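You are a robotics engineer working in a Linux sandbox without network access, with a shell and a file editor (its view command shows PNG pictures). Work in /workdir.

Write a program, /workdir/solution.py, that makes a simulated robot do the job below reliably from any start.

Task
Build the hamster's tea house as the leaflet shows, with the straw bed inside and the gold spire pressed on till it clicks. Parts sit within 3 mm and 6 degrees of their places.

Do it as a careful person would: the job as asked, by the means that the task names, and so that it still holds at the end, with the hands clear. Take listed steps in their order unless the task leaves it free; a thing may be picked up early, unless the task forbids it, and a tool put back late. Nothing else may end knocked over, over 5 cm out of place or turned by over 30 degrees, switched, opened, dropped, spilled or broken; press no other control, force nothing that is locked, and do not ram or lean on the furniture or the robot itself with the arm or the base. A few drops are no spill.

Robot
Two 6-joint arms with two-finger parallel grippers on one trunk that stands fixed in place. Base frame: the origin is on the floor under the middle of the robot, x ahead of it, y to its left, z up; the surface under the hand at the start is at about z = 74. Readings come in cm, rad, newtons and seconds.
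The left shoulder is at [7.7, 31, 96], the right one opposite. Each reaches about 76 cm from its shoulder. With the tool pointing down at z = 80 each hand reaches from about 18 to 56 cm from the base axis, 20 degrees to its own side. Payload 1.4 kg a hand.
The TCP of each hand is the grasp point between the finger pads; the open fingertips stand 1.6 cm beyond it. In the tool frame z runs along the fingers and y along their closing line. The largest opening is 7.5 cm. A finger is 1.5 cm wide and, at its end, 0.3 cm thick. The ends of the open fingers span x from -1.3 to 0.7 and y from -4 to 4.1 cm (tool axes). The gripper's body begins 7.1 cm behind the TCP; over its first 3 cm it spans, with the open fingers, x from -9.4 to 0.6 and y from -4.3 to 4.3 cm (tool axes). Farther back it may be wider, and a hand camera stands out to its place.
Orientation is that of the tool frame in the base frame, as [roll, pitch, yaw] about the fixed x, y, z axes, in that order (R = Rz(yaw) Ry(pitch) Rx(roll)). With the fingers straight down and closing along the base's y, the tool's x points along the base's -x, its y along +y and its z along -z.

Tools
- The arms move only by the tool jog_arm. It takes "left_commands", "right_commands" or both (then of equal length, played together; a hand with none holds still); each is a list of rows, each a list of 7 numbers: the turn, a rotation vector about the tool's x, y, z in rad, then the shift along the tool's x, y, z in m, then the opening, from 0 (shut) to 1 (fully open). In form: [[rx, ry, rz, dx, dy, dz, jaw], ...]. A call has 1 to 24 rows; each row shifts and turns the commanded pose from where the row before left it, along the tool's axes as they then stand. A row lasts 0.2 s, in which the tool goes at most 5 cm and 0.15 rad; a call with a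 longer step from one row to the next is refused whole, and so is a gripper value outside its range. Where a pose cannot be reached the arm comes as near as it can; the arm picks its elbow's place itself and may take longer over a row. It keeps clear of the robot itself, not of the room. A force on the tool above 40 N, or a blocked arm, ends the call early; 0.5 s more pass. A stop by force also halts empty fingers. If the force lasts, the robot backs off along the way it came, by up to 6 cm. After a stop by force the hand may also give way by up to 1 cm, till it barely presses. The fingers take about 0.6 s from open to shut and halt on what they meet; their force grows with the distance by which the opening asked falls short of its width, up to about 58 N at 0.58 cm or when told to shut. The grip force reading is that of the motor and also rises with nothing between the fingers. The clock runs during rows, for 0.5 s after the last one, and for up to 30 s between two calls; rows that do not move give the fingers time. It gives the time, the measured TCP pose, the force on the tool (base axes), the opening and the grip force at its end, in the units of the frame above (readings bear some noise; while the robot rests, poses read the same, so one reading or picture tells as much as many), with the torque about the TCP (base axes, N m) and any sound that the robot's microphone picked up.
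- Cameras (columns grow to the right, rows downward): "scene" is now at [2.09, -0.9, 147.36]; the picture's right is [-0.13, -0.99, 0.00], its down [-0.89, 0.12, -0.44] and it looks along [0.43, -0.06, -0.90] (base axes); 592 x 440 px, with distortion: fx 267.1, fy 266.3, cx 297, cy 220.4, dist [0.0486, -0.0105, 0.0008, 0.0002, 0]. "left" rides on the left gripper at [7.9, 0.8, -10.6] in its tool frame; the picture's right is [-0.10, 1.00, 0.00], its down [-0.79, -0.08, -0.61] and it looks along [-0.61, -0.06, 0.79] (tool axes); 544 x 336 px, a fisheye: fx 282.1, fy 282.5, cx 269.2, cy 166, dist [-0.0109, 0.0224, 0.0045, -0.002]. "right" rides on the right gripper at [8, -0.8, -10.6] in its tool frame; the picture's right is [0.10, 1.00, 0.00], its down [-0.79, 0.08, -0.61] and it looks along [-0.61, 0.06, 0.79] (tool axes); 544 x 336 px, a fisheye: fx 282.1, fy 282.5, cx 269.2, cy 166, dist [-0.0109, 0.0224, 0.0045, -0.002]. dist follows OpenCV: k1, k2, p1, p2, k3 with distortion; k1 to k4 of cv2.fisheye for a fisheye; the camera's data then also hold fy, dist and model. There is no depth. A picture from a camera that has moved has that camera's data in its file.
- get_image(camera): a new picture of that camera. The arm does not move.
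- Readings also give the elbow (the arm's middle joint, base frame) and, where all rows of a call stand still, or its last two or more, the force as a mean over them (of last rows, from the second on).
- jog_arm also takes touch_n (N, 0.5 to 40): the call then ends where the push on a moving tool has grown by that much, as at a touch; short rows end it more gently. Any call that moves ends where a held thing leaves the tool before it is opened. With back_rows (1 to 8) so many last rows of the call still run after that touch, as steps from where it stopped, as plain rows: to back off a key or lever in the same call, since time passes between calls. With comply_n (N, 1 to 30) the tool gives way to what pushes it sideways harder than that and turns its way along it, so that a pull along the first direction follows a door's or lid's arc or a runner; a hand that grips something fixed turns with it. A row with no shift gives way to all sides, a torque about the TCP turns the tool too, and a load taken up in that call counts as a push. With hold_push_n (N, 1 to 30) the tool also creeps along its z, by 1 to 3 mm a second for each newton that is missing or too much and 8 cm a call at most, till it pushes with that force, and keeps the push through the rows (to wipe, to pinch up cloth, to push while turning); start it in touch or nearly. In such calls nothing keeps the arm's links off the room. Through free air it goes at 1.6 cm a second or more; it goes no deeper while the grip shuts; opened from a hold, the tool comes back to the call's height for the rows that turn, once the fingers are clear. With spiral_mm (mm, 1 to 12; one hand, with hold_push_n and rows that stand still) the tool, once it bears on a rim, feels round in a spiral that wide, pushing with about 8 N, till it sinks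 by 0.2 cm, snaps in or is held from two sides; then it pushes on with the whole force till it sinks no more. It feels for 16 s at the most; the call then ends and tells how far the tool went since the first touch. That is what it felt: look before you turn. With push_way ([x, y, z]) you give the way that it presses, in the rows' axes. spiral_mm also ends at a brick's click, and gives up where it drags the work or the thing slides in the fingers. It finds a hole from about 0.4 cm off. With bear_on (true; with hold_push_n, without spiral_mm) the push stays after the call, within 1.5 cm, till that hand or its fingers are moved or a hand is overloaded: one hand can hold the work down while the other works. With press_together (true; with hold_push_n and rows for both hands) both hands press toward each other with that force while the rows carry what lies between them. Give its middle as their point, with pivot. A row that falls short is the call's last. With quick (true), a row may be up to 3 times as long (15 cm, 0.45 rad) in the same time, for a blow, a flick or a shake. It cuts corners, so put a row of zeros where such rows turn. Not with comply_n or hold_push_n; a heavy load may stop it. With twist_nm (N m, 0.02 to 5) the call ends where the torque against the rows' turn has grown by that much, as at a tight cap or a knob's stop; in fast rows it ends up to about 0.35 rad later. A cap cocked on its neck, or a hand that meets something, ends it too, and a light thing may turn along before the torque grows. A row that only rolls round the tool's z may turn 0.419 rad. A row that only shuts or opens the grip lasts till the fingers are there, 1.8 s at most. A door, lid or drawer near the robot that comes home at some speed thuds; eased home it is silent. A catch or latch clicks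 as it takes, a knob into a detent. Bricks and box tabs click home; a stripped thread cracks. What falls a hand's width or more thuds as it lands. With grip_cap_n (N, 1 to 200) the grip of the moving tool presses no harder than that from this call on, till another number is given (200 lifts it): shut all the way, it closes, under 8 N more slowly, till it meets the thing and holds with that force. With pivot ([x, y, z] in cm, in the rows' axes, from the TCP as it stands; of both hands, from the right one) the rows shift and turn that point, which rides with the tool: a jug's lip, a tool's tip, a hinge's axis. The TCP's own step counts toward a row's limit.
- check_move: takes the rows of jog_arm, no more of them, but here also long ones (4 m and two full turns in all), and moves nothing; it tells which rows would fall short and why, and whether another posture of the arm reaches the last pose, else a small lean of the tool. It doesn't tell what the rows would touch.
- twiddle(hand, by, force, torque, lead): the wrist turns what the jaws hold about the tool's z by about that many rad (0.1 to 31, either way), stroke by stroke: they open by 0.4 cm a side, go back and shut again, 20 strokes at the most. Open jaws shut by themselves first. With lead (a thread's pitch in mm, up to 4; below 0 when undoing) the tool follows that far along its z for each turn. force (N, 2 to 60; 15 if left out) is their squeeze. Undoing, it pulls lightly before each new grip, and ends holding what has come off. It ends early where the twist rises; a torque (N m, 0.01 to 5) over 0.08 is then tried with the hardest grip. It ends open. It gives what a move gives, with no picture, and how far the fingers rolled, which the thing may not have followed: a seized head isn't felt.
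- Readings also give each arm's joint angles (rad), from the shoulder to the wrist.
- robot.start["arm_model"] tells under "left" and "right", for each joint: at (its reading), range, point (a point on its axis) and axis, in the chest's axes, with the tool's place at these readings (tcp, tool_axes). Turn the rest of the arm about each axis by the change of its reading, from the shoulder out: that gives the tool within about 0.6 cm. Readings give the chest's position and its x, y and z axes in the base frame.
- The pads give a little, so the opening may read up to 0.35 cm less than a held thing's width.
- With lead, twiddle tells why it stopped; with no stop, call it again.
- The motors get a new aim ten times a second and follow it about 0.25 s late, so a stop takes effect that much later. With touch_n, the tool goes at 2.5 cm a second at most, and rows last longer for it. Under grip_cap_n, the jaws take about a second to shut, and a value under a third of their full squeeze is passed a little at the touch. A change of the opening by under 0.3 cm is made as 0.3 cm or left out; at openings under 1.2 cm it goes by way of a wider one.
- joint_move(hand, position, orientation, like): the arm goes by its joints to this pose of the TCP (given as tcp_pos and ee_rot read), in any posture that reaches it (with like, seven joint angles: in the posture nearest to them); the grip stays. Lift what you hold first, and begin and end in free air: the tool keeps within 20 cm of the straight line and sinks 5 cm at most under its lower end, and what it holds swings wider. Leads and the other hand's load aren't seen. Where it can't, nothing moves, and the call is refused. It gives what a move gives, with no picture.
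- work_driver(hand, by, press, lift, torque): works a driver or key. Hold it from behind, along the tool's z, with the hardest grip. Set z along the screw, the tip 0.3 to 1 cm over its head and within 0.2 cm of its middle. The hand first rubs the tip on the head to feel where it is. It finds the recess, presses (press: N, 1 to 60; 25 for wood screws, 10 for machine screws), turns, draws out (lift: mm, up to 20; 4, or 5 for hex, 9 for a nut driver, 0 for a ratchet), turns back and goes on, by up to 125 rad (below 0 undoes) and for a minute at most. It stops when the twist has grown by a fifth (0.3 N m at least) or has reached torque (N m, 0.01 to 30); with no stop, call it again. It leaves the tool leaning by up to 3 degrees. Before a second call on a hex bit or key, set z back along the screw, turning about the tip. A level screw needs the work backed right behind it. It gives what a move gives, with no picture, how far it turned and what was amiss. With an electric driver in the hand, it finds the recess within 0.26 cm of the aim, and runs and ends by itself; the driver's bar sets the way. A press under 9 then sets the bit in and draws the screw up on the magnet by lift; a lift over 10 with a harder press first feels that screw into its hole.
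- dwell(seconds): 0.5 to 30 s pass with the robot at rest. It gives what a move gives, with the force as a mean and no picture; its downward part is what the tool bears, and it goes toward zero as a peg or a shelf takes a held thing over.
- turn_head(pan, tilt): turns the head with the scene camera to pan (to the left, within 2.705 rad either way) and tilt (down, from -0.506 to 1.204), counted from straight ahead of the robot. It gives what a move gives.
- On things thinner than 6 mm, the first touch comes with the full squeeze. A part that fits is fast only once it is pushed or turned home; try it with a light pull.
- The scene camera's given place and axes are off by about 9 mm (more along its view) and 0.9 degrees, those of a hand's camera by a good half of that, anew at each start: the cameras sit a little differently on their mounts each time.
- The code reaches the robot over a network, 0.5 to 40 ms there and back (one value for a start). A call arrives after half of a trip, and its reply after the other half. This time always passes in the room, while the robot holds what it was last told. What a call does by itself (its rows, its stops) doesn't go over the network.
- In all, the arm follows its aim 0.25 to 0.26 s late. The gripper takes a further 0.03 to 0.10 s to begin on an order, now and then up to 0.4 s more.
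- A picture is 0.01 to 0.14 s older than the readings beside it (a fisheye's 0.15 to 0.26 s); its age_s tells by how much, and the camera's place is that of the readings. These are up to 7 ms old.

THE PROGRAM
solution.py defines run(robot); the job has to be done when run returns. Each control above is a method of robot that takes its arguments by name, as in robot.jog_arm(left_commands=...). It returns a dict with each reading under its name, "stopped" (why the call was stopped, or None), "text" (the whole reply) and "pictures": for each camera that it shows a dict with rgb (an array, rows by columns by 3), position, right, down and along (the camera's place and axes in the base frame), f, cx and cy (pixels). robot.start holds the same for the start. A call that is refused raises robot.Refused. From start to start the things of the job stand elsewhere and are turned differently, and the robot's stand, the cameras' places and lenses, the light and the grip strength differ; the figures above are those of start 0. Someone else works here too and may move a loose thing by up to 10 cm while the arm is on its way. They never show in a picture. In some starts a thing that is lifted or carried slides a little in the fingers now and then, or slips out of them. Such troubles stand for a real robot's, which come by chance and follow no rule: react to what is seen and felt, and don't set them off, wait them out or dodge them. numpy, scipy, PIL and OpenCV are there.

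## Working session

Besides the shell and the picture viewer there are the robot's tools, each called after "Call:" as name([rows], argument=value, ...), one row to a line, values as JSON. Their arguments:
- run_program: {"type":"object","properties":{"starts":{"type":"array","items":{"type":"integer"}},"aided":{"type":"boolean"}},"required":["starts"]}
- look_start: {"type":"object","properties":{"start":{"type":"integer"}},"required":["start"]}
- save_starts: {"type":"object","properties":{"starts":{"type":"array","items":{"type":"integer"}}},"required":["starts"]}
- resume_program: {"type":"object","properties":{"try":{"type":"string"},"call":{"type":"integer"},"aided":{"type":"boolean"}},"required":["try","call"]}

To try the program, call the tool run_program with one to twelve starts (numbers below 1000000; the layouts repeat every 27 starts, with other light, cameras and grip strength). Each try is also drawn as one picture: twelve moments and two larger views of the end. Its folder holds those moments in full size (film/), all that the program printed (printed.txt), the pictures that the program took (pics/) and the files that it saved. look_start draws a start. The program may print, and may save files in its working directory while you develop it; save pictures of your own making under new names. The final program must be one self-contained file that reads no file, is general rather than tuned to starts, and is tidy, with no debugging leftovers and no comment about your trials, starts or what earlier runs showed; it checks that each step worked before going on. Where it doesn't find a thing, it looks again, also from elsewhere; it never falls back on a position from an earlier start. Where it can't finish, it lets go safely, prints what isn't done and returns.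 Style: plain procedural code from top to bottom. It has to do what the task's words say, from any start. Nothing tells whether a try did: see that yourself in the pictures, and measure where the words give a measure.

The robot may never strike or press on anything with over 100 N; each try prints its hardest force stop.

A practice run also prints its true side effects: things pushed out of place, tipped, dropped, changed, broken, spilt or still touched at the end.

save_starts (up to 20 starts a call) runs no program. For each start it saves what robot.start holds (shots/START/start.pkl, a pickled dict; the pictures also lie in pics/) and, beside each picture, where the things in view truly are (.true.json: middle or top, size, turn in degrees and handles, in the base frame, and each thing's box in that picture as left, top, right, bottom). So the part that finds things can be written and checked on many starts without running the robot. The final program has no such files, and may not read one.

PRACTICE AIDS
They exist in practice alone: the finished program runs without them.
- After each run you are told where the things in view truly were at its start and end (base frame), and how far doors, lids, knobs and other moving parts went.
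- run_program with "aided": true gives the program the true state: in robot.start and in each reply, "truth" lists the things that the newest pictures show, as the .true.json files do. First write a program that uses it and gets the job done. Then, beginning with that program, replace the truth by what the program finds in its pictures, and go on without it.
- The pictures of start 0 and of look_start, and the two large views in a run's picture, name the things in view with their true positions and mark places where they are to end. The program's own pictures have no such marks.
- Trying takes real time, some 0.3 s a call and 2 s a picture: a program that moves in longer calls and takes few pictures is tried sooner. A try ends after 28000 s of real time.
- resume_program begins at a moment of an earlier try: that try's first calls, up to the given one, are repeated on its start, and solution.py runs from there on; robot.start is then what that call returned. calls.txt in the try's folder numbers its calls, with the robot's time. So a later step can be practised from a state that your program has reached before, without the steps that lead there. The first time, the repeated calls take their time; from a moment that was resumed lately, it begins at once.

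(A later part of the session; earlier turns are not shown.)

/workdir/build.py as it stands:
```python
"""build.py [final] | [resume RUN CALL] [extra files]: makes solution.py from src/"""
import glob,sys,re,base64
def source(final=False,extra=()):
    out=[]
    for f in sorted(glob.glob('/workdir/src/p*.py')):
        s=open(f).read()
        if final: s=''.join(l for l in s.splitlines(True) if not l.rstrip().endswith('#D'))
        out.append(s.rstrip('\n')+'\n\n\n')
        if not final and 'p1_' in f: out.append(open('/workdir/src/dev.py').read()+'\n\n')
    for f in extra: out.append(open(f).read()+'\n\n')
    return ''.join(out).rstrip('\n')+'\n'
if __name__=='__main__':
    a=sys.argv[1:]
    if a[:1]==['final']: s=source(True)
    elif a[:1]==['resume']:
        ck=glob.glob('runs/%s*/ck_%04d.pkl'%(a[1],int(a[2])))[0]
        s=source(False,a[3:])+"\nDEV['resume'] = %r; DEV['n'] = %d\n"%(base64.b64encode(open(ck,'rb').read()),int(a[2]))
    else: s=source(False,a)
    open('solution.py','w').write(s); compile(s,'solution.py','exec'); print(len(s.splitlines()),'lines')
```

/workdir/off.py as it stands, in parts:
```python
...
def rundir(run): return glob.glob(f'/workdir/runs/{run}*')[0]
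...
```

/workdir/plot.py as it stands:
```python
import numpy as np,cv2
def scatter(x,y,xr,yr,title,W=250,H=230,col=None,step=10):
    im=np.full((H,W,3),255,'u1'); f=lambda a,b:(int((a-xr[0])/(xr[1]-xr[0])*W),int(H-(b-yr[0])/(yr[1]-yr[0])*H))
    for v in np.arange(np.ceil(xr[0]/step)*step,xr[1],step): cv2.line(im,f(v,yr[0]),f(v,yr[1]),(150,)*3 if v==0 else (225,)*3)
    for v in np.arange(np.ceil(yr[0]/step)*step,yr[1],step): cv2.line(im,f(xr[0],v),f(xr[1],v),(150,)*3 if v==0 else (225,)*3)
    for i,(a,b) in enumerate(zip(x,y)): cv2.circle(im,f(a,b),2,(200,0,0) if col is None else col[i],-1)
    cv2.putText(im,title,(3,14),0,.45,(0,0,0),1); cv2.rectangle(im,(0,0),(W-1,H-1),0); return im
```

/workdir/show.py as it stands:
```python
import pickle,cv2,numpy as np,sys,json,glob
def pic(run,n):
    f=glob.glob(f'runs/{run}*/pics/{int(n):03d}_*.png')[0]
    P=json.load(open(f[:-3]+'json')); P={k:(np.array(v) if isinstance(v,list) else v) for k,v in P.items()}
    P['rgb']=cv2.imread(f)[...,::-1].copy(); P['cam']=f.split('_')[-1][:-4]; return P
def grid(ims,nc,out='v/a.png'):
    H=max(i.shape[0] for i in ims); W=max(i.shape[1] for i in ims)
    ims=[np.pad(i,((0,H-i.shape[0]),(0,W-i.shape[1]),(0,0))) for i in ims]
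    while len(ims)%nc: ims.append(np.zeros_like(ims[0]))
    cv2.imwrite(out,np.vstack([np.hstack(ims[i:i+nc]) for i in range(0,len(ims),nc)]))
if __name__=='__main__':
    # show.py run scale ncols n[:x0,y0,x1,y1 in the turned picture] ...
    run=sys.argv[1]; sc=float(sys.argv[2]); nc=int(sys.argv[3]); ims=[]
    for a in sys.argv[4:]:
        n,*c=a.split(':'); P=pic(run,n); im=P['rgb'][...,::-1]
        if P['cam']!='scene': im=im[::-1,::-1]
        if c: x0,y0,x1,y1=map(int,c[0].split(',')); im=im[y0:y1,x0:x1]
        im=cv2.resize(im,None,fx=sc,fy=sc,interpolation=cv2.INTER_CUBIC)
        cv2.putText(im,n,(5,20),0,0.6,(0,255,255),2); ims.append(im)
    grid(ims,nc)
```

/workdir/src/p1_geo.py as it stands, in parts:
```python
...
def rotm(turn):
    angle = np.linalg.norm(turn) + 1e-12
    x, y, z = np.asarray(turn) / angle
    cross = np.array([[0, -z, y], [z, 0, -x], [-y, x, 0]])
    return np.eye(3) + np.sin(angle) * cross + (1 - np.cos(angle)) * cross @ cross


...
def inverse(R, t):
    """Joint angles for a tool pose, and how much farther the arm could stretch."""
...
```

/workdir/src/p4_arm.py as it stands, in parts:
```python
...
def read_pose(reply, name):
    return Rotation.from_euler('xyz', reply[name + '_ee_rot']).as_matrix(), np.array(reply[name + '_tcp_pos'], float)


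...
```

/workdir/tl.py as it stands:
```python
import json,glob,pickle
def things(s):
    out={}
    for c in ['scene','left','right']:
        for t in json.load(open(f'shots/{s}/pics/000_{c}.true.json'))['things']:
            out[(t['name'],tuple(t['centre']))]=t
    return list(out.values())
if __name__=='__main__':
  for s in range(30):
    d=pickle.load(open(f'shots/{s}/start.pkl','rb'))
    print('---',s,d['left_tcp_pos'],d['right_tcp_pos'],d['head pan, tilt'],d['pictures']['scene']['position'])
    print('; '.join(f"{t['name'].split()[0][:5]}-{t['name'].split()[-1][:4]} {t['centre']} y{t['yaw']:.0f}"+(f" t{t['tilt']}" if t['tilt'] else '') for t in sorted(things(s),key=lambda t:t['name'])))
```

View /workdir/v/a.png

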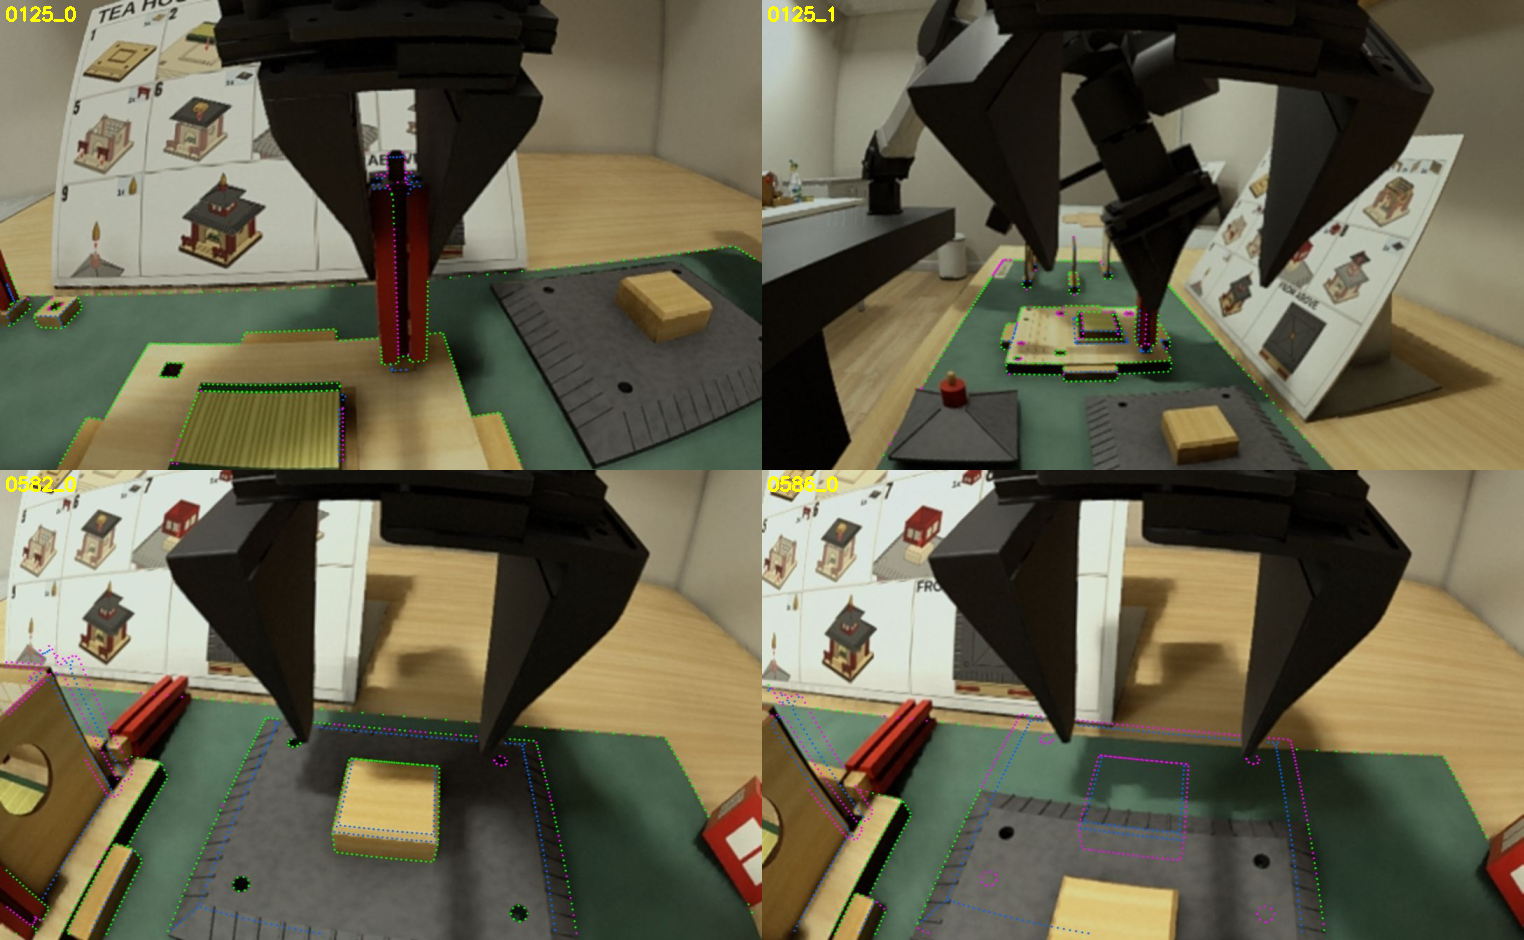

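```bash
cd /workdir && cat > an11.py <<'E'
from off import *
from plot import *
def calls(run):
    rec=pickle.load(open(rundir(run)+'/rec.pkl','rb')); out=[]; foot=dict(left=np.array([6,30,96.]),right=np.array([6,-30,96.])); aim={}; last=None
    mq=lambda r,h:inverse(read_pose(r,h)[0],read_pose(r,h)[1]-foot[h])[0]
    for n,name,k,r in rec:
        if not isinstance(r,dict): continue
        if name=='joint_move': aim[k['hand']]=(Rotation.from_euler('xyz',k['orientation']).as_matrix(),np.array(k['position'])-foot[k['hand']])
        if name=='jog_arm':
            for h in foot:
                if h+'_commands' in k:
                    R,t=aim[h]; Q=[]
                    for row in k[h+'_commands']: t=t+R@np.array(row[3:6])*100; R=R@rotm(row[:3]); Q.append(inverse(R,t)[0])
                    aim[h]=R,t; out.append(dict(n=n,h=h,Q=np.array(Q),m0=mq(last,h),m1=mq(r,h),dt=r['t']-last['t'],F=np.array(r[h+'_contact_force']),r=r))
                elif h in aim: out.append(dict(n=n,h=h,Q=inverse(*aim[h])[0][None],m0=mq(last,h),m1=mq(r,h),dt=r['t']-last['t'],idle=True))
        if 'left_tcp_pos' in r: last=r
    return out
if __name__=='__main__':
  ims=[]
  for run in('014_start1','014_start5'):
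    C=calls(run); 
    for sel in ('idle','neutral'):
      for j in range(6):
        if sel=='idle':
            c=[x for x in C if x.get('idle') and np.abs(x['m1']-x['m0']).max()<.05]
            ims.append(scatter([(x['Q'][-1,j]-x['m0'][j])*1e3 for x in c],[(x['m1'][j]-x['m0'][j])*1e3 for x in c],(-25,25),(-6,6),f'idle J{j+1}',step=2 if 0 else 5))
        else:
            c=[x for x in C if not x.get('idle') and x['h']=='left' and np.abs(x['Q'][:,j]-x['m0'][j]).max()<.001]
            ims.append(scatter([x['n']/20 for x in c],[(x['m1'][j]-x['m0'][j])*1e3 for x in c],(0,30),(-6,6),f'neutral J{j+1}',step=5,col=[(0,0,255) if np.abs(x['m1']-x['m0'])[1:3].max()>.002 else (200,0,0) for x in c]))
  grid(ims,6)
E
python3 an11.py
```

```text
(no output)
```

View /workdir/v/a.png

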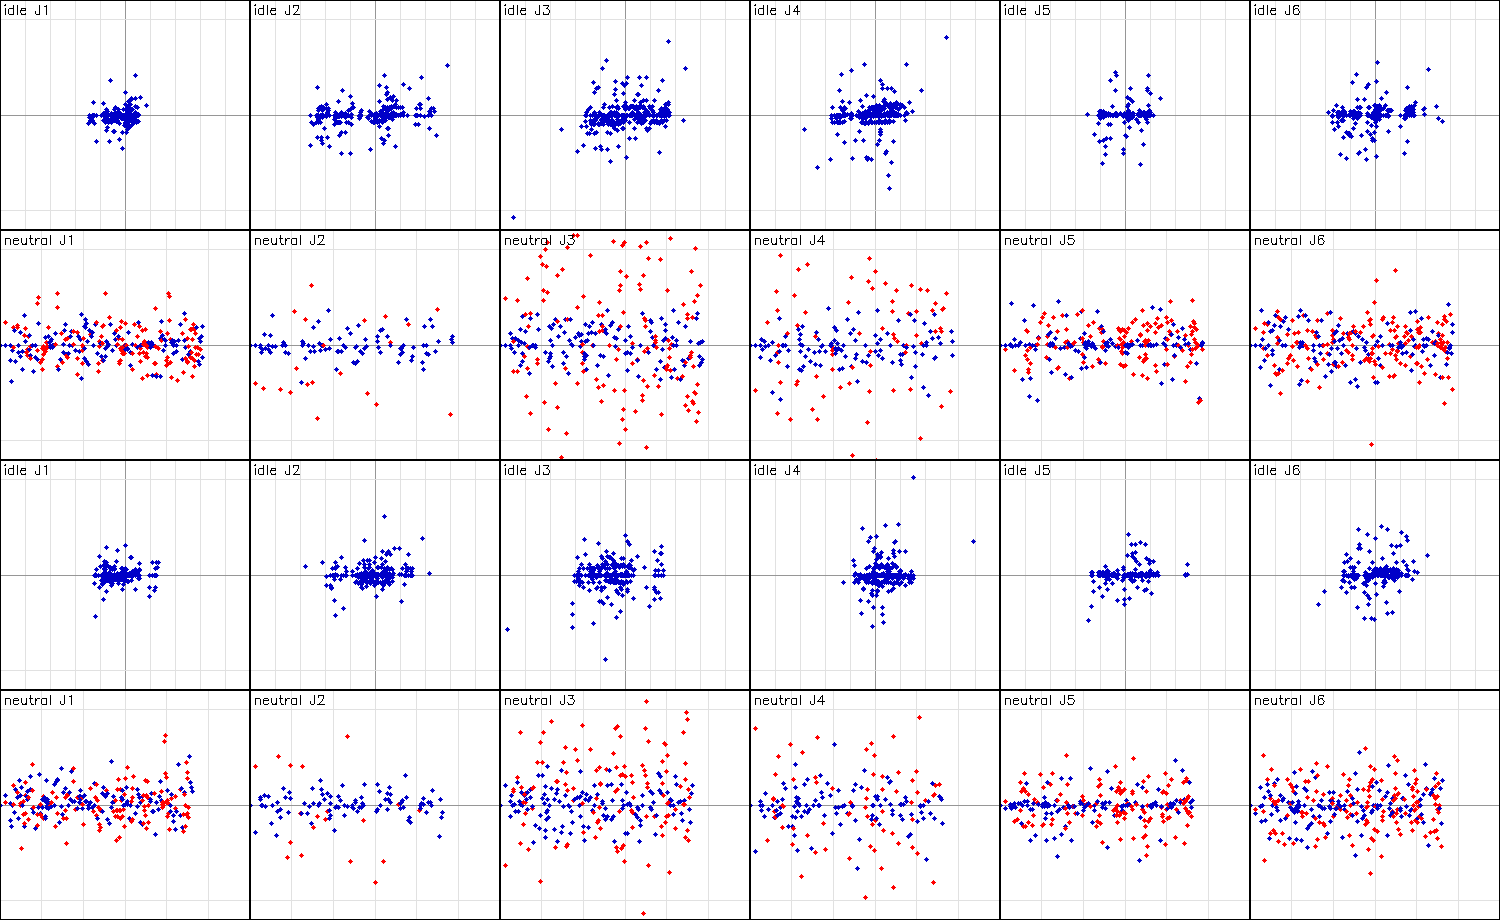

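```bash
cd /workdir; wc -l src/*.py; ls; ls runs
```

```text
   67 src/dev.py
  100 src/p1_geo.py
  334 src/p2_vis.py
  134 src/p3_kit.py
  230 src/p4_arm.py
  230 src/p5_plan.py
  242 src/p6_see.py
   83 src/p7_pick.py
   92 src/p8_place.py
   93 src/p9_job.py
 1605 total
T.pkl
V.pkl
an10.py
an11.py
an4.py
an5.py
an6.py
an7.py
an8.py
an9.py
b1.py
b2.py
b3.py
build.py
e1.py
e2.py
e3.py
e4.py
e5.py
e6.py
ed.py
exlib.py
fake.py
head.py
kin.py
kin2.py
lab.py
last.py
lg.sh
log.pkl
log.txt
mod.py
mont.py
mot.py
off.py
ov.py
par.py
pics
plot.py
reach.py
rect.py
runs
shots
show.py
solution.py
src
start0
t1.py
t2.py
t3.py
t4.py
t5.py
t6.py
tl.py
tri.py
v
vis.py
x1.py
x2.py
x3.py
002_start1
004_start1
005_start1
006_start0
007_start0
008_start0
009_start0
009_start1
009_start3
010_start0
011_start0
012_start0
013_start3
013_start5
014_start0
014_start1
014_start5
```

```bash
cd /workdir; cat src/p1_geo.py src/p2_vis.py
```

```text
"""Builds the hamster's tea house.

Lengths are in cm. The board's frame has its origin on the mat under the middle of the house's floor, x away from
the robot and z up. Cameras and parts are located by fitting the edges of the kit's solids to the pictures.
"""
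import cv2
import numpy as np
from scipy.ndimage import gaussian_filter1d
from scipy.spatial import ConvexHull
from scipy.spatial.distance import cdist
from scipy.spatial.transform import Rotation

X, Y, Z = np.eye(3)
DOWN = np.diag([-1.0, 1, -1])
S = {}  # the robot, its arms and what is known of the things on the table


# ---------------------------------------------------------------- turns and the arms' geometry

def rotm(turn):
    angle = np.linalg.norm(turn) + 1e-12
    x, y, z = np.asarray(turn) / angle
    cross = np.array([[0, -z, y], [z, 0, -x], [-y, x, 0]])
    return np.eye(3) + np.sin(angle) * cross + (1 - np.cos(angle)) * cross @ cross


def rotv(R):
    return Rotation.from_matrix(R).as_rotvec()


def rx(a):
    return np.array([[1, 0, 0], [0, np.cos(a), -np.sin(a)], [0, np.sin(a), np.cos(a)]])


def ry(a):
    return np.array([[np.cos(a), 0, np.sin(a)], [0, 1, 0], [-np.sin(a), 0, np.cos(a)]])


def rz(a):
    return np.array([[np.cos(a), -np.sin(a), 0], [np.sin(a), np.cos(a), 0], [0, 0, 1]])


def unit(vector):
    return vector / (np.linalg.norm(vector) + 1e-12)


def degrees_between(a, b):
    return np.degrees(np.arccos(np.clip(unit(a) @ unit(b), -1, 1)))


def chain(outer, inner):
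    """The pose (R, t) that is `inner` in the frame of `outer`."""
    return outer[0] @ inner[0], outer[0] @ inner[1] + outer[1]


def undo(pose):
    return pose[0].T, -pose[0].T @ pose[1]


def lifted(pose, height):
    return pose[0], pose[1] + height * Z


UPPER, FORE, CRANK, WRIST, TIP = 26.4, np.hypot(24.5, 6), np.arctan2(6, 24.5), 7.4, np.array([4.4, 0, 16.63])
Q_LOW = np.array([-2.5, -1.5, 0.45, -1.53, -1.5, -2.05])
Q_HIGH = np.array([2.5, 2.05, 3.0, 1.53, 1.5, 2.05])


def links(q):
    """Shoulder, elbow, the two wrist joints and the TCP from the arm's foot, with the wrist's and the tool's axes."""
    pan = rz(q[0])
    shoulder = 2 * pan[:, 0]
    elbow = shoulder + UPPER * pan @ ry(q[1])[:, 2]
    pitch_joint = elbow + FORE * pan @ ry(q[1] + q[2] - CRANK)[:, 2]
    wrist = pan @ ry(q[1] + q[2] + q[3] - np.pi)
    yaw_joint = pitch_joint - WRIST * wrist[:, 2]
    R = wrist @ rx(q[4]) @ rz(q[5]) @ DOWN
    return shoulder, elbow, pitch_joint, yaw_joint, yaw_joint + R @ TIP, wrist, R


def forward(q):
    *_, t, _, R = links(q)
    return R, t


def inverse(R, t):
    """Joint angles for a tool pose, and how much farther the arm could stretch."""
    w = t - R @ TIP
    pan = np.arctan2(w[1], w[0])
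    M = rz(-pan) @ R @ DOWN
    pitch = np.arctan2(M[0, 2], M[2, 2])
    out, up = np.hypot(w[0], w[1]) - 2 + WRIST * np.sin(pitch), w[2] + WRIST * np.cos(pitch)
    span = np.hypot(out, up)
    elbow = np.arccos(np.clip((span ** 2 - UPPER ** 2 - FORE ** 2) / (2 * UPPER * FORE), -1, 1))
    lean = np.arctan2(out, up) - np.arctan2(FORE * np.sin(elbow), UPPER + FORE * np.cos(elbow))
    q = [pan, lean, elbow + CRANK, pitch + np.pi - lean - elbow - CRANK,
         -np.arcsin(np.clip(M[1, 2], -1, 1)), np.arctan2(M[1, 0], M[1, 1])]
    return np.array(q), UPPER + FORE - span


# ---------------------------------------------------------------- solids and rays

ANY, GREEN, WOOD, RED, DARK, GREY, GOLD, STRAW, BROWN, MOSS, HAND = range(11)


def box(x0, x1, y0, y1, z0, z1):
    return np.array([[x, y, z] for x in (x0, x1) for y in (y0, y1) for z in (z0, z1)], float)


def stack(*levels, at=(0, 0)):
    """Corners of a solid with rectangular sections (half x, half y, z)."""
    return np.array([[at[0] + i * a, at[1] + j * b, z] for a, b, z in levels for i in (-1, 1) for j in (-1, 1)], float)


def lathe(*levels, at=(0, 0), n=16):
    """Corners of a solid with round sections (radius, z)."""
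    turn = (np.arange(n) + 0.5) * 2 * np.pi / n
    return np.array([[at[0] + r * np.cos(a), at[1] + r * np.sin(a), z] for r, z in levels for a in turn])


def shape(pieces):
    """Planes and edges of convex pieces (corners, colour); a colour may be given per axis."""
    planes, colours, edges, sides, first = [], [], [], [], 0
    for corners, colour in pieces:
        hull = ConvexHull(corners)
        eq = hull.equations
        face = np.argmax(np.abs(eq[:, None] - eq[None]).max(2) < 1e-4, axis=1)
        own = eq[np.unique(face)]
        planes.append(own)
        colours.append(np.broadcast_to(colour, 3)[np.abs(own[:, :3]).argmax(1)])
        for i, near in enumerate(hull.neighbors):
            for k, j in enumerate(near):
                if face[i] < face[j]:
                    edges.append(np.delete(hull.simplices[i], k) + first)
                    sides.append([eq[i, :3], eq[j, :3]])
        first += len(corners)
    return dict(points=np.vstack([corners for corners, _ in pieces]), edges=np.array(edges), sides=np.array(sides),
                planes=planes, colours=colours, faces=np.vstack(planes), first=np.cumsum([0] + [len(p) for p in planes[:-1]]),
                lo=np.array([c.min(0) for c, _ in pieces]), hi=np.array([c.max(0) for c, _ in pieces]))


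def outside(model, points):
    """How far at least each point lies outside a model."""
    beyond = points @ model['faces'][:, :3].T + model['faces'][:, 3]
    return np.maximum.reduceat(beyond, model['first'], axis=1).min(1)


def skin(model, spacing):
    """Points spread over a model's edges and faces."""
    points = [np.linspace(a, b, int(np.linalg.norm(b - a) / spacing) + 2) for a, b in model['points'][model['edges']]]
    for lo, hi, planes in zip(model['lo'], model['hi'], model['planes']):
        grid = np.meshgrid(*[np.linspace(a, b, int((b - a) / spacing) + 2) for a, b in zip(lo, hi)])
        grid = np.stack(grid, -1).reshape(-1, 3)
        depth = (grid @ planes[:, :3].T + planes[:, 3]).max(1)
        points.append(grid[(depth < 1e-6) & (depth > -0.7 * spacing)])
    points = np.vstack(points)
    return points[np.unique(np.round(points / (0.6 * spacing)), axis=0, return_index=True)[1]]


def node(R=None, t=(0, 0, 0), model=None, parent=None):
    """A thing or a camera with its pose, in the board's frame or in its parent's."""
    return dict(R=np.eye(3) if R is None else np.array(R), t=np.array(t, float), model=model, parent=parent)


def world(thing):
    own = thing['R'], thing['t']
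    return own if thing['parent'] is None else chain(world(thing['parent']), own)


def attach(thing, parent):
    """Makes a thing ride on another, or on none, without moving it."""
    thing['R'], thing['t'] = world(thing) if parent is None else chain(undo(world(parent)), world(thing))
    thing['parent'] = parent


def slab(eye, rays, lo, hi):
    """Which rays pass through which boxes."""
    with np.errstate(divide='ignore', invalid='ignore'):
        a, b = (lo - eye)[None] / rays[:, None], (hi - eye)[None] / rays[:, None]
    return np.maximum(np.minimum(a, b).max(2), 0) <= np.maximum(a, b).min(2)


def cast(things, eye, rays):
    """Distance, colour, normal and thing's number of what each ray meets first."""
    far, colour = np.full(len(rays), 1e3), np.zeros(len(rays), int)
    normal, which = np.zeros((len(rays), 3)), np.full(len(rays), -1)
    for number, thing in enumerate(things):
        R, t = world(thing)
        m, e, d = thing['model'], (eye - t) @ R, rays @ R
        near = np.flatnonzero(slab(e, d, m['lo'].min(0)[None], m['hi'].max(0)[None])[:, 0])
        through = slab(e, d[near], m['lo'], m['hi'])
        for k in np.flatnonzero(through.any(0)):
            i, planes = near[through[:, k]], m['planes'][k]
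            slope = d[i] @ planes[:, :3].T + 1e-12
            reach = -(planes[:, :3] @ e + planes[:, 3]) / slope
            enter = np.where(slope < 0, reach, -1e9)
            face, dist = enter.argmax(1), enter.max(1)
            hit = (dist > 0) & (dist <= np.where(slope > 0, reach, 1e9).min(1)) & (dist < far[i])
            i, face = i[hit], face[hit]
            far[i], colour[i], which[i] = dist[hit], m['colours'][k][face], number
            normal[i] = planes[face, :3] @ R.T
    return far, colour, normal, which


# ---------------------------------------------------------------- cameras and colours

def bend(lens, angle):
    """Picture radius, in focal lengths, of a ray at this angle from the camera's axis."""
    k = lens['dist']
    if lens['model'] == 'fisheye':
        return angle * (1 + k[0] * angle ** 2 + k[1] * angle ** 4 + k[2] * angle ** 6 + k[3] * angle ** 8)
    r = np.tan(np.minimum(angle, 1.1))
    return r * (1 + k[0] * r ** 2 + k[1] * r ** 4)


def project(view, points):
    R, t = world(view)
    local, lens = (points - t) @ R, view['lens']
    r = np.hypot(local[..., 0], local[..., 1]) + 1e-9
    scale = bend(lens, np.minimum(np.arctan2(r, local[..., 2]), 1.5)) / r
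    return local[..., :2] * scale[..., None] * [lens['f'], lens['fy']] + [lens['cx'], lens['cy']]


def rays_of(view, pixels):
    lens = view['lens']
    flat = (np.asarray(pixels, float) - [lens['cx'], lens['cy']]) / [lens['f'], lens['fy']]
    r = np.hypot(flat[..., 0], flat[..., 1]) + 1e-9
    table = np.linspace(0, 1.5 if lens['model'] == 'fisheye' else 1.1, 600)
    angle = np.interp(r, bend(lens, table), table)
    local = np.concatenate([flat * (np.sin(angle) / r)[..., None], np.cos(angle)[..., None]], -1)
    return local @ world(view)[0].T


def inside(view, pixels, margin=3):
    rows, columns = view['rgb'].shape[:2]
    return ((pixels >= margin) & (pixels <= [columns - 1 - margin, rows - 1 - margin])).all(-1)


def lookup(image, pixels):
    pixels = pixels.astype(np.float32)
    return cv2.remap(image, pixels[..., 0], pixels[..., 1], cv2.INTER_LINEAR, borderMode=cv2.BORDER_REPLICATE)


def ramp(value, zero, one):
    return np.clip((value - zero) / (one - zero), 0, 1)


def colour_maps(rgb):
    """How well each pixel fits each of the kit's colours, from 0 to 1."""
    r, g, b = np.moveaxis(cv2.GaussianBlur(rgb, (0, 0), 0.7), 2, 0)
    warm, blue, light = np.log((r + 8) / (g + 8)), np.log((b + 8) / (g + 8)), np.maximum(r, g)
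    maps = np.zeros((HAND + 1,) + r.shape, np.float32)
    maps[GREEN] = ramp(warm, -0.07, -0.18) * ramp(blue, -0.62, -0.45)
    maps[WOOD] = ramp(warm, -0.06, 0.03) * ramp(warm, 0.62, 0.42) * ramp(blue, -0.12, -0.25) * ramp(light, 35, 75)
    maps[RED] = ramp(warm, 0.5, 0.9)
    maps[DARK] = ramp(light, 100, 45) * (1 - maps[GREEN])
    maps[GREY] = ramp(np.abs(warm - 0.04), 0.25, 0.13) * ramp(np.abs(blue), 0.35, 0.2) * ramp(light, 190, 150)
    maps[GOLD] = ramp(blue, -0.6, -0.95) * ramp(warm, 0.1, 0.2) * ramp(warm, 0.8, 0.6)
    maps[STRAW] = ramp(blue, -0.45, -0.65) * ramp(warm, 0.16, 0.08) * ramp(warm, -0.25, -0.12)
    maps[BROWN] = ramp(warm, 0.3, 0.5) * ramp(warm, 1.2, 0.9)
    maps[MOSS] = ramp(warm, -0.15, -0.35) * ramp(blue, -0.35, -0.55)
    maps[HAND] = ramp(light, 105, 70) * ramp(warm, -0.25, -0.1) * ramp(warm, 0.7, 0.5)
    return maps


# ---------------------------------------------------------------- fitting edges

def outline(view, things, wanted, spacing=4.0):
    """Points on the visible edges of the wanted things, with their normals in the picture and the colours beside them."""
    eye, parts = world(view)[1], []
    for number, thing in enumerate(things):
        if not any(thing is w for w in wanted):
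            continue
        R, t = world(thing)
        m = thing['model']
        a, b = (m['points'][m['edges'][:, k]] @ R.T + t for k in (0, 1))
        facing = np.einsum('ekc,ec->ek', m['sides'] @ R.T, eye - a) > 0
        sharp = (m['sides'][:, 0] * m['sides'][:, 1]).sum(1) < 0.88
        seen = np.flatnonzero(facing.any(1) & (sharp | ~facing.all(1)))
        curve = project(view, a[seen, None] + (b - a)[seen, None] * np.linspace(0, 1, 5)[:, None])
        length = np.linalg.norm(np.diff(curve, axis=1), axis=2).sum(1)
        count = np.where(length > 1.5, np.clip(np.round(length / spacing), 1, 60), 0).astype(int)
        edge = np.repeat(seen, count)
        share = (np.arange(count.sum()) - np.repeat(np.cumsum(count) - count, count) + 0.5) / np.repeat(count, count)
        parts.append((a[edge] + (b - a)[edge] * share[:, None], (b - a)[edge], np.full(len(edge), number), edge, share))
    point, along, number, edge, share = (np.concatenate(column) for column in zip(*parts))
    pixel = project(view, point)
    tangent = project(view, point + along * 1e-3) - pixel
    tangent /= np.linalg.norm(tangent, axis=1)[:, None] + 1e-12
    lines = dict(point=point, number=number, edge=edge, share=share, pixel=pixel, normal=tangent[:, ::-1] * [1, -1])
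    lines = {key: value[inside(view, pixel, 4)] for key, value in lines.items()}
    steps = np.array([-0.4, 0.4, -1.8, 1.8, -4.5, 4.5])
    probes = lines['pixel'][:, None] + lines['normal'][:, None] * steps[:, None]
    far, colour, normal, which = cast(things, eye, rays_of(view, probes.reshape(-1, 2)))
    far, colour, which = (v.reshape(-1, 6) for v in (far, colour, which))
    normal = normal.reshape(-1, 6, 3)
    depth = np.linalg.norm(lines['point'] - eye, axis=1)[:, None]
    own = (which[:, :2] == lines['number'][:, None]) & (np.abs(far[:, :2] - depth) < 0.25 + 0.01 * depth)
    differ = ((colour[:, 0] != colour[:, 1]) | ((normal[:, 0] * normal[:, 1]).sum(1) < 0.88)
              | (np.abs(far[:, 0] - far[:, 1]) > 0.5))
    keep = own.any(1) & (far[:, :2] > depth - 0.6).all(1) & differ & (colour[:, :2] == colour[:, 2:4]).all(1)
    keep &= (colour != HAND).all(1) | (own & (colour[:, :2] == HAND)).any(1)
    lines['colour'] = colour[:, :2]
    return {key: value[keep] for key, value in lines.items()}


def edge_scores(view, lines, reach):
    """For each line, how much each half-pixel step along it looks like its edge, and the edge's finer place there."""
    steps = np.arange(-2 * reach - 4, 2 * reach + 5) / 2
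    normal = lines['normal'][:, None]
    pixels = lines['pixel'][:, None] + normal * steps[:, None]
    profile = sum(lookup(view['rgb'], pixels + normal[..., ::-1] * [k, -k]) for k in (-1, 0, 1)) / 3
    profile = gaussian_filter1d(profile, 1.0, axis=1)
    slope = np.linalg.norm(profile[:, 2:] - profile[:, :-2], axis=2)
    before, here, after = slope[:, 2:-4], slope[:, 3:-3], slope[:, 4:-2]
    finer = steps[4:-4] + 0.25 * np.clip((before - after) / np.minimum(before - 2 * here + after, -1e-6), -1, 1)
    strength = ramp(here / (profile[:, 4:-4].max(2) + 25), 0.03, 0.16) * (here >= before) * (here > after)
    change = np.zeros_like(here)
    for colour in range(1, HAND + 1):
        for side, sign in ((0, 1), (1, -1)):
            i = np.flatnonzero(lines['colour'][:, side] == colour)
            if len(i):
                fits = lookup(view['maps'][colour], pixels[i])
                change[i] += sign * (fits[:, :-8] - fits[:, 8:])
    change[(lines['colour'] != ANY).all(1)] *= 0.65
    change[lines['colour'][:, 0] == lines['colour'][:, 1]] = 0.15
    return strength * np.clip(change, 0, 1) * inside(view, pixels[:, 4:-4], 2), finer


def leeway(shift, turn):
    """The spread of a pose that may be off by so many cm and degrees along each axis."""
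    return np.diag(np.r_[np.broadcast_to(shift, 3), np.radians(np.broadcast_to(turn, 3))])


def loosen(thing, spread, pivot):
    """Lets a fit move a thing within a spread round a pivot, both given in its parent's frame."""
    thing['prior'], thing['step'] = (thing['R'], thing['t'], np.array(pivot, float), spread), np.zeros(6)
    thing['cover'] = spread @ spread.T
    return thing


def set_step(thing, step):
    R, t, pivot, spread = thing['prior']
    move = spread @ step
    turn = rotm(move[3:])
    thing['step'], thing['R'], thing['t'] = step, turn @ R, pivot + turn @ (t - pivot) + move[:3]


def carries(carrier, thing):
    return thing is not None and (thing is carrier or carries(carrier, thing['parent']))


def line_slopes(view, things, lines, free):
    """How far each line's edge moves in the picture for a step of each free thing."""
    pull = np.stack([((project(view, lines['point'] + 1e-3 * axis) - lines['pixel']) * lines['normal']).sum(1)
                     for axis in np.eye(3)], 1) * 1e3
    blocks = []
    for mover in free:
        R, t = world(mover['parent'] or node())
        _, _, pivot, spread = mover['prior']
        sign = np.array([carries(mover, thing) for thing in things], float)[lines['number']] - carries(mover, view)
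        lever = lines['point'] - t - R @ (pivot + spread[:3] @ mover['step'])
        blocks.append(sign[:, None] * np.hstack([pull @ R, np.cross(lever, pull) @ R]) @ spread)
    return np.hstack(blocks)


def gather(jobs, free, reach, spacing):
    """Edge evidence of all jobs (view, things in it, things to use)."""
    found = []
    for job, (view, things, wanted) in enumerate(jobs):
        lines = outline(view, things, wanted, spacing)
        if len(lines['point']):
            lines['score'], lines['finer'] = edge_scores(view, lines, reach)
            lines['slopes'] = line_slopes(view, things, lines, free)
            lines['job'] = np.full(len(lines['point']), job)
            found.append(lines)
    return {key: np.concatenate([lines[key] for lines in found]) for key in found[0]} if found else None


def search(lines, start, reach):
    """The step that brings most lines onto edges, by narrowing random trials."""
    dice = np.random.default_rng(0)
    pick = dice.permutation(np.flatnonzero(lines['colour'][:, 0] != lines['colour'][:, 1]))[:500]
    if len(pick) < 6:
        return np.zeros_like(start)
    slopes, rows = lines['slopes'][pick], np.arange(len(pick))
    size = len(start)
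    mean = np.zeros(size)
    cover = np.linalg.inv(np.eye(size) + slopes.T @ slopes / len(pick) / (0.45 * reach) ** 2)
    for blur in np.geomspace(max(reach / 5, 1.5), 1.0, 6):
        smooth = np.pad(gaussian_filter1d(lines['score'][pick], 2 * blur, axis=1, mode='constant'), ((0, 0), (1, 1)))
        smooth = np.minimum(smooth * 5 * blur, 1)
        trials = mean + dice.standard_normal((900, size)) @ np.linalg.cholesky(cover + 1e-9 * np.eye(size)).T
        at = np.clip(np.round(2 * (trials @ slopes.T + reach)) + 1, 0, smooth.shape[1] - 1).astype(int)
        merit = smooth[rows, at].mean(1) - 0.004 * ((trials + start) ** 2).sum(1)
        best = trials[np.argsort(-merit)[:45]]
        mean, cover = best.mean(0), 1.2 * np.cov(best.T) + 0.03 * cover
    return mean


def settle(lines, start, step, widths):
    """Weighted least squares onto the nearest good edge of each line."""
    slopes, rows = lines['slopes'], np.arange(len(lines['slopes']))
    for width in widths:
        miss = lines['finer'] - (slopes @ step)[:, None]
        weight = lines['score'] / (1 + (miss / width) ** 2) ** 2
        best = weight.argmax(1)
        weight = weight[rows, best] / max(width, 0.8) ** 2
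        firm = slopes.T @ (slopes * weight[:, None]) + np.eye(len(start))
        step = np.linalg.solve(firm, slopes.T @ (weight * lines['finer'][rows, best]) - start)
    lines['miss'] = lines['finer'][rows, best] - slopes @ step
    lines['weight'] = weight
    lines['met'] = (lines['score'][rows, best] > 0.2) & (np.abs(lines['miss']) < 1.2)
    lines['clear'] = lines['colour'][:, 0] != lines['colour'][:, 1]
    return step, firm


def fit(jobs, free, reach=12, spacing=4.0):
    """Moves the free things till the models' edges lie on the pictures'. Gives the lines of the last round."""
    lines = None
    for span in [r for r in (reach, reach // 2) if r > 5] + [4, 3]:
        lines = gather(jobs, free, span, spacing if span < 5 else 1.5 * spacing)
        if lines is None:
            break
        start = np.concatenate([thing['step'] for thing in free])
        step = search(lines, start, span) if span > 5 else np.zeros_like(start)
        step, firm = settle(lines, start, step, (2.5, 2, 1.5, 1.5) if span > 3 else (1.2, 1.0, 0.8, 0.8))
        cover = np.linalg.inv(firm)
        for k, thing in enumerate(free):
            set_step(thing, (start + step)[6 * k:6 * k + 6])
            thing['cover'] = thing['prior'][3] @ cover[6 * k:6 * k + 6, 6 * k:6 * k + 6] @ thing['prior'][3].T
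    return lines
```

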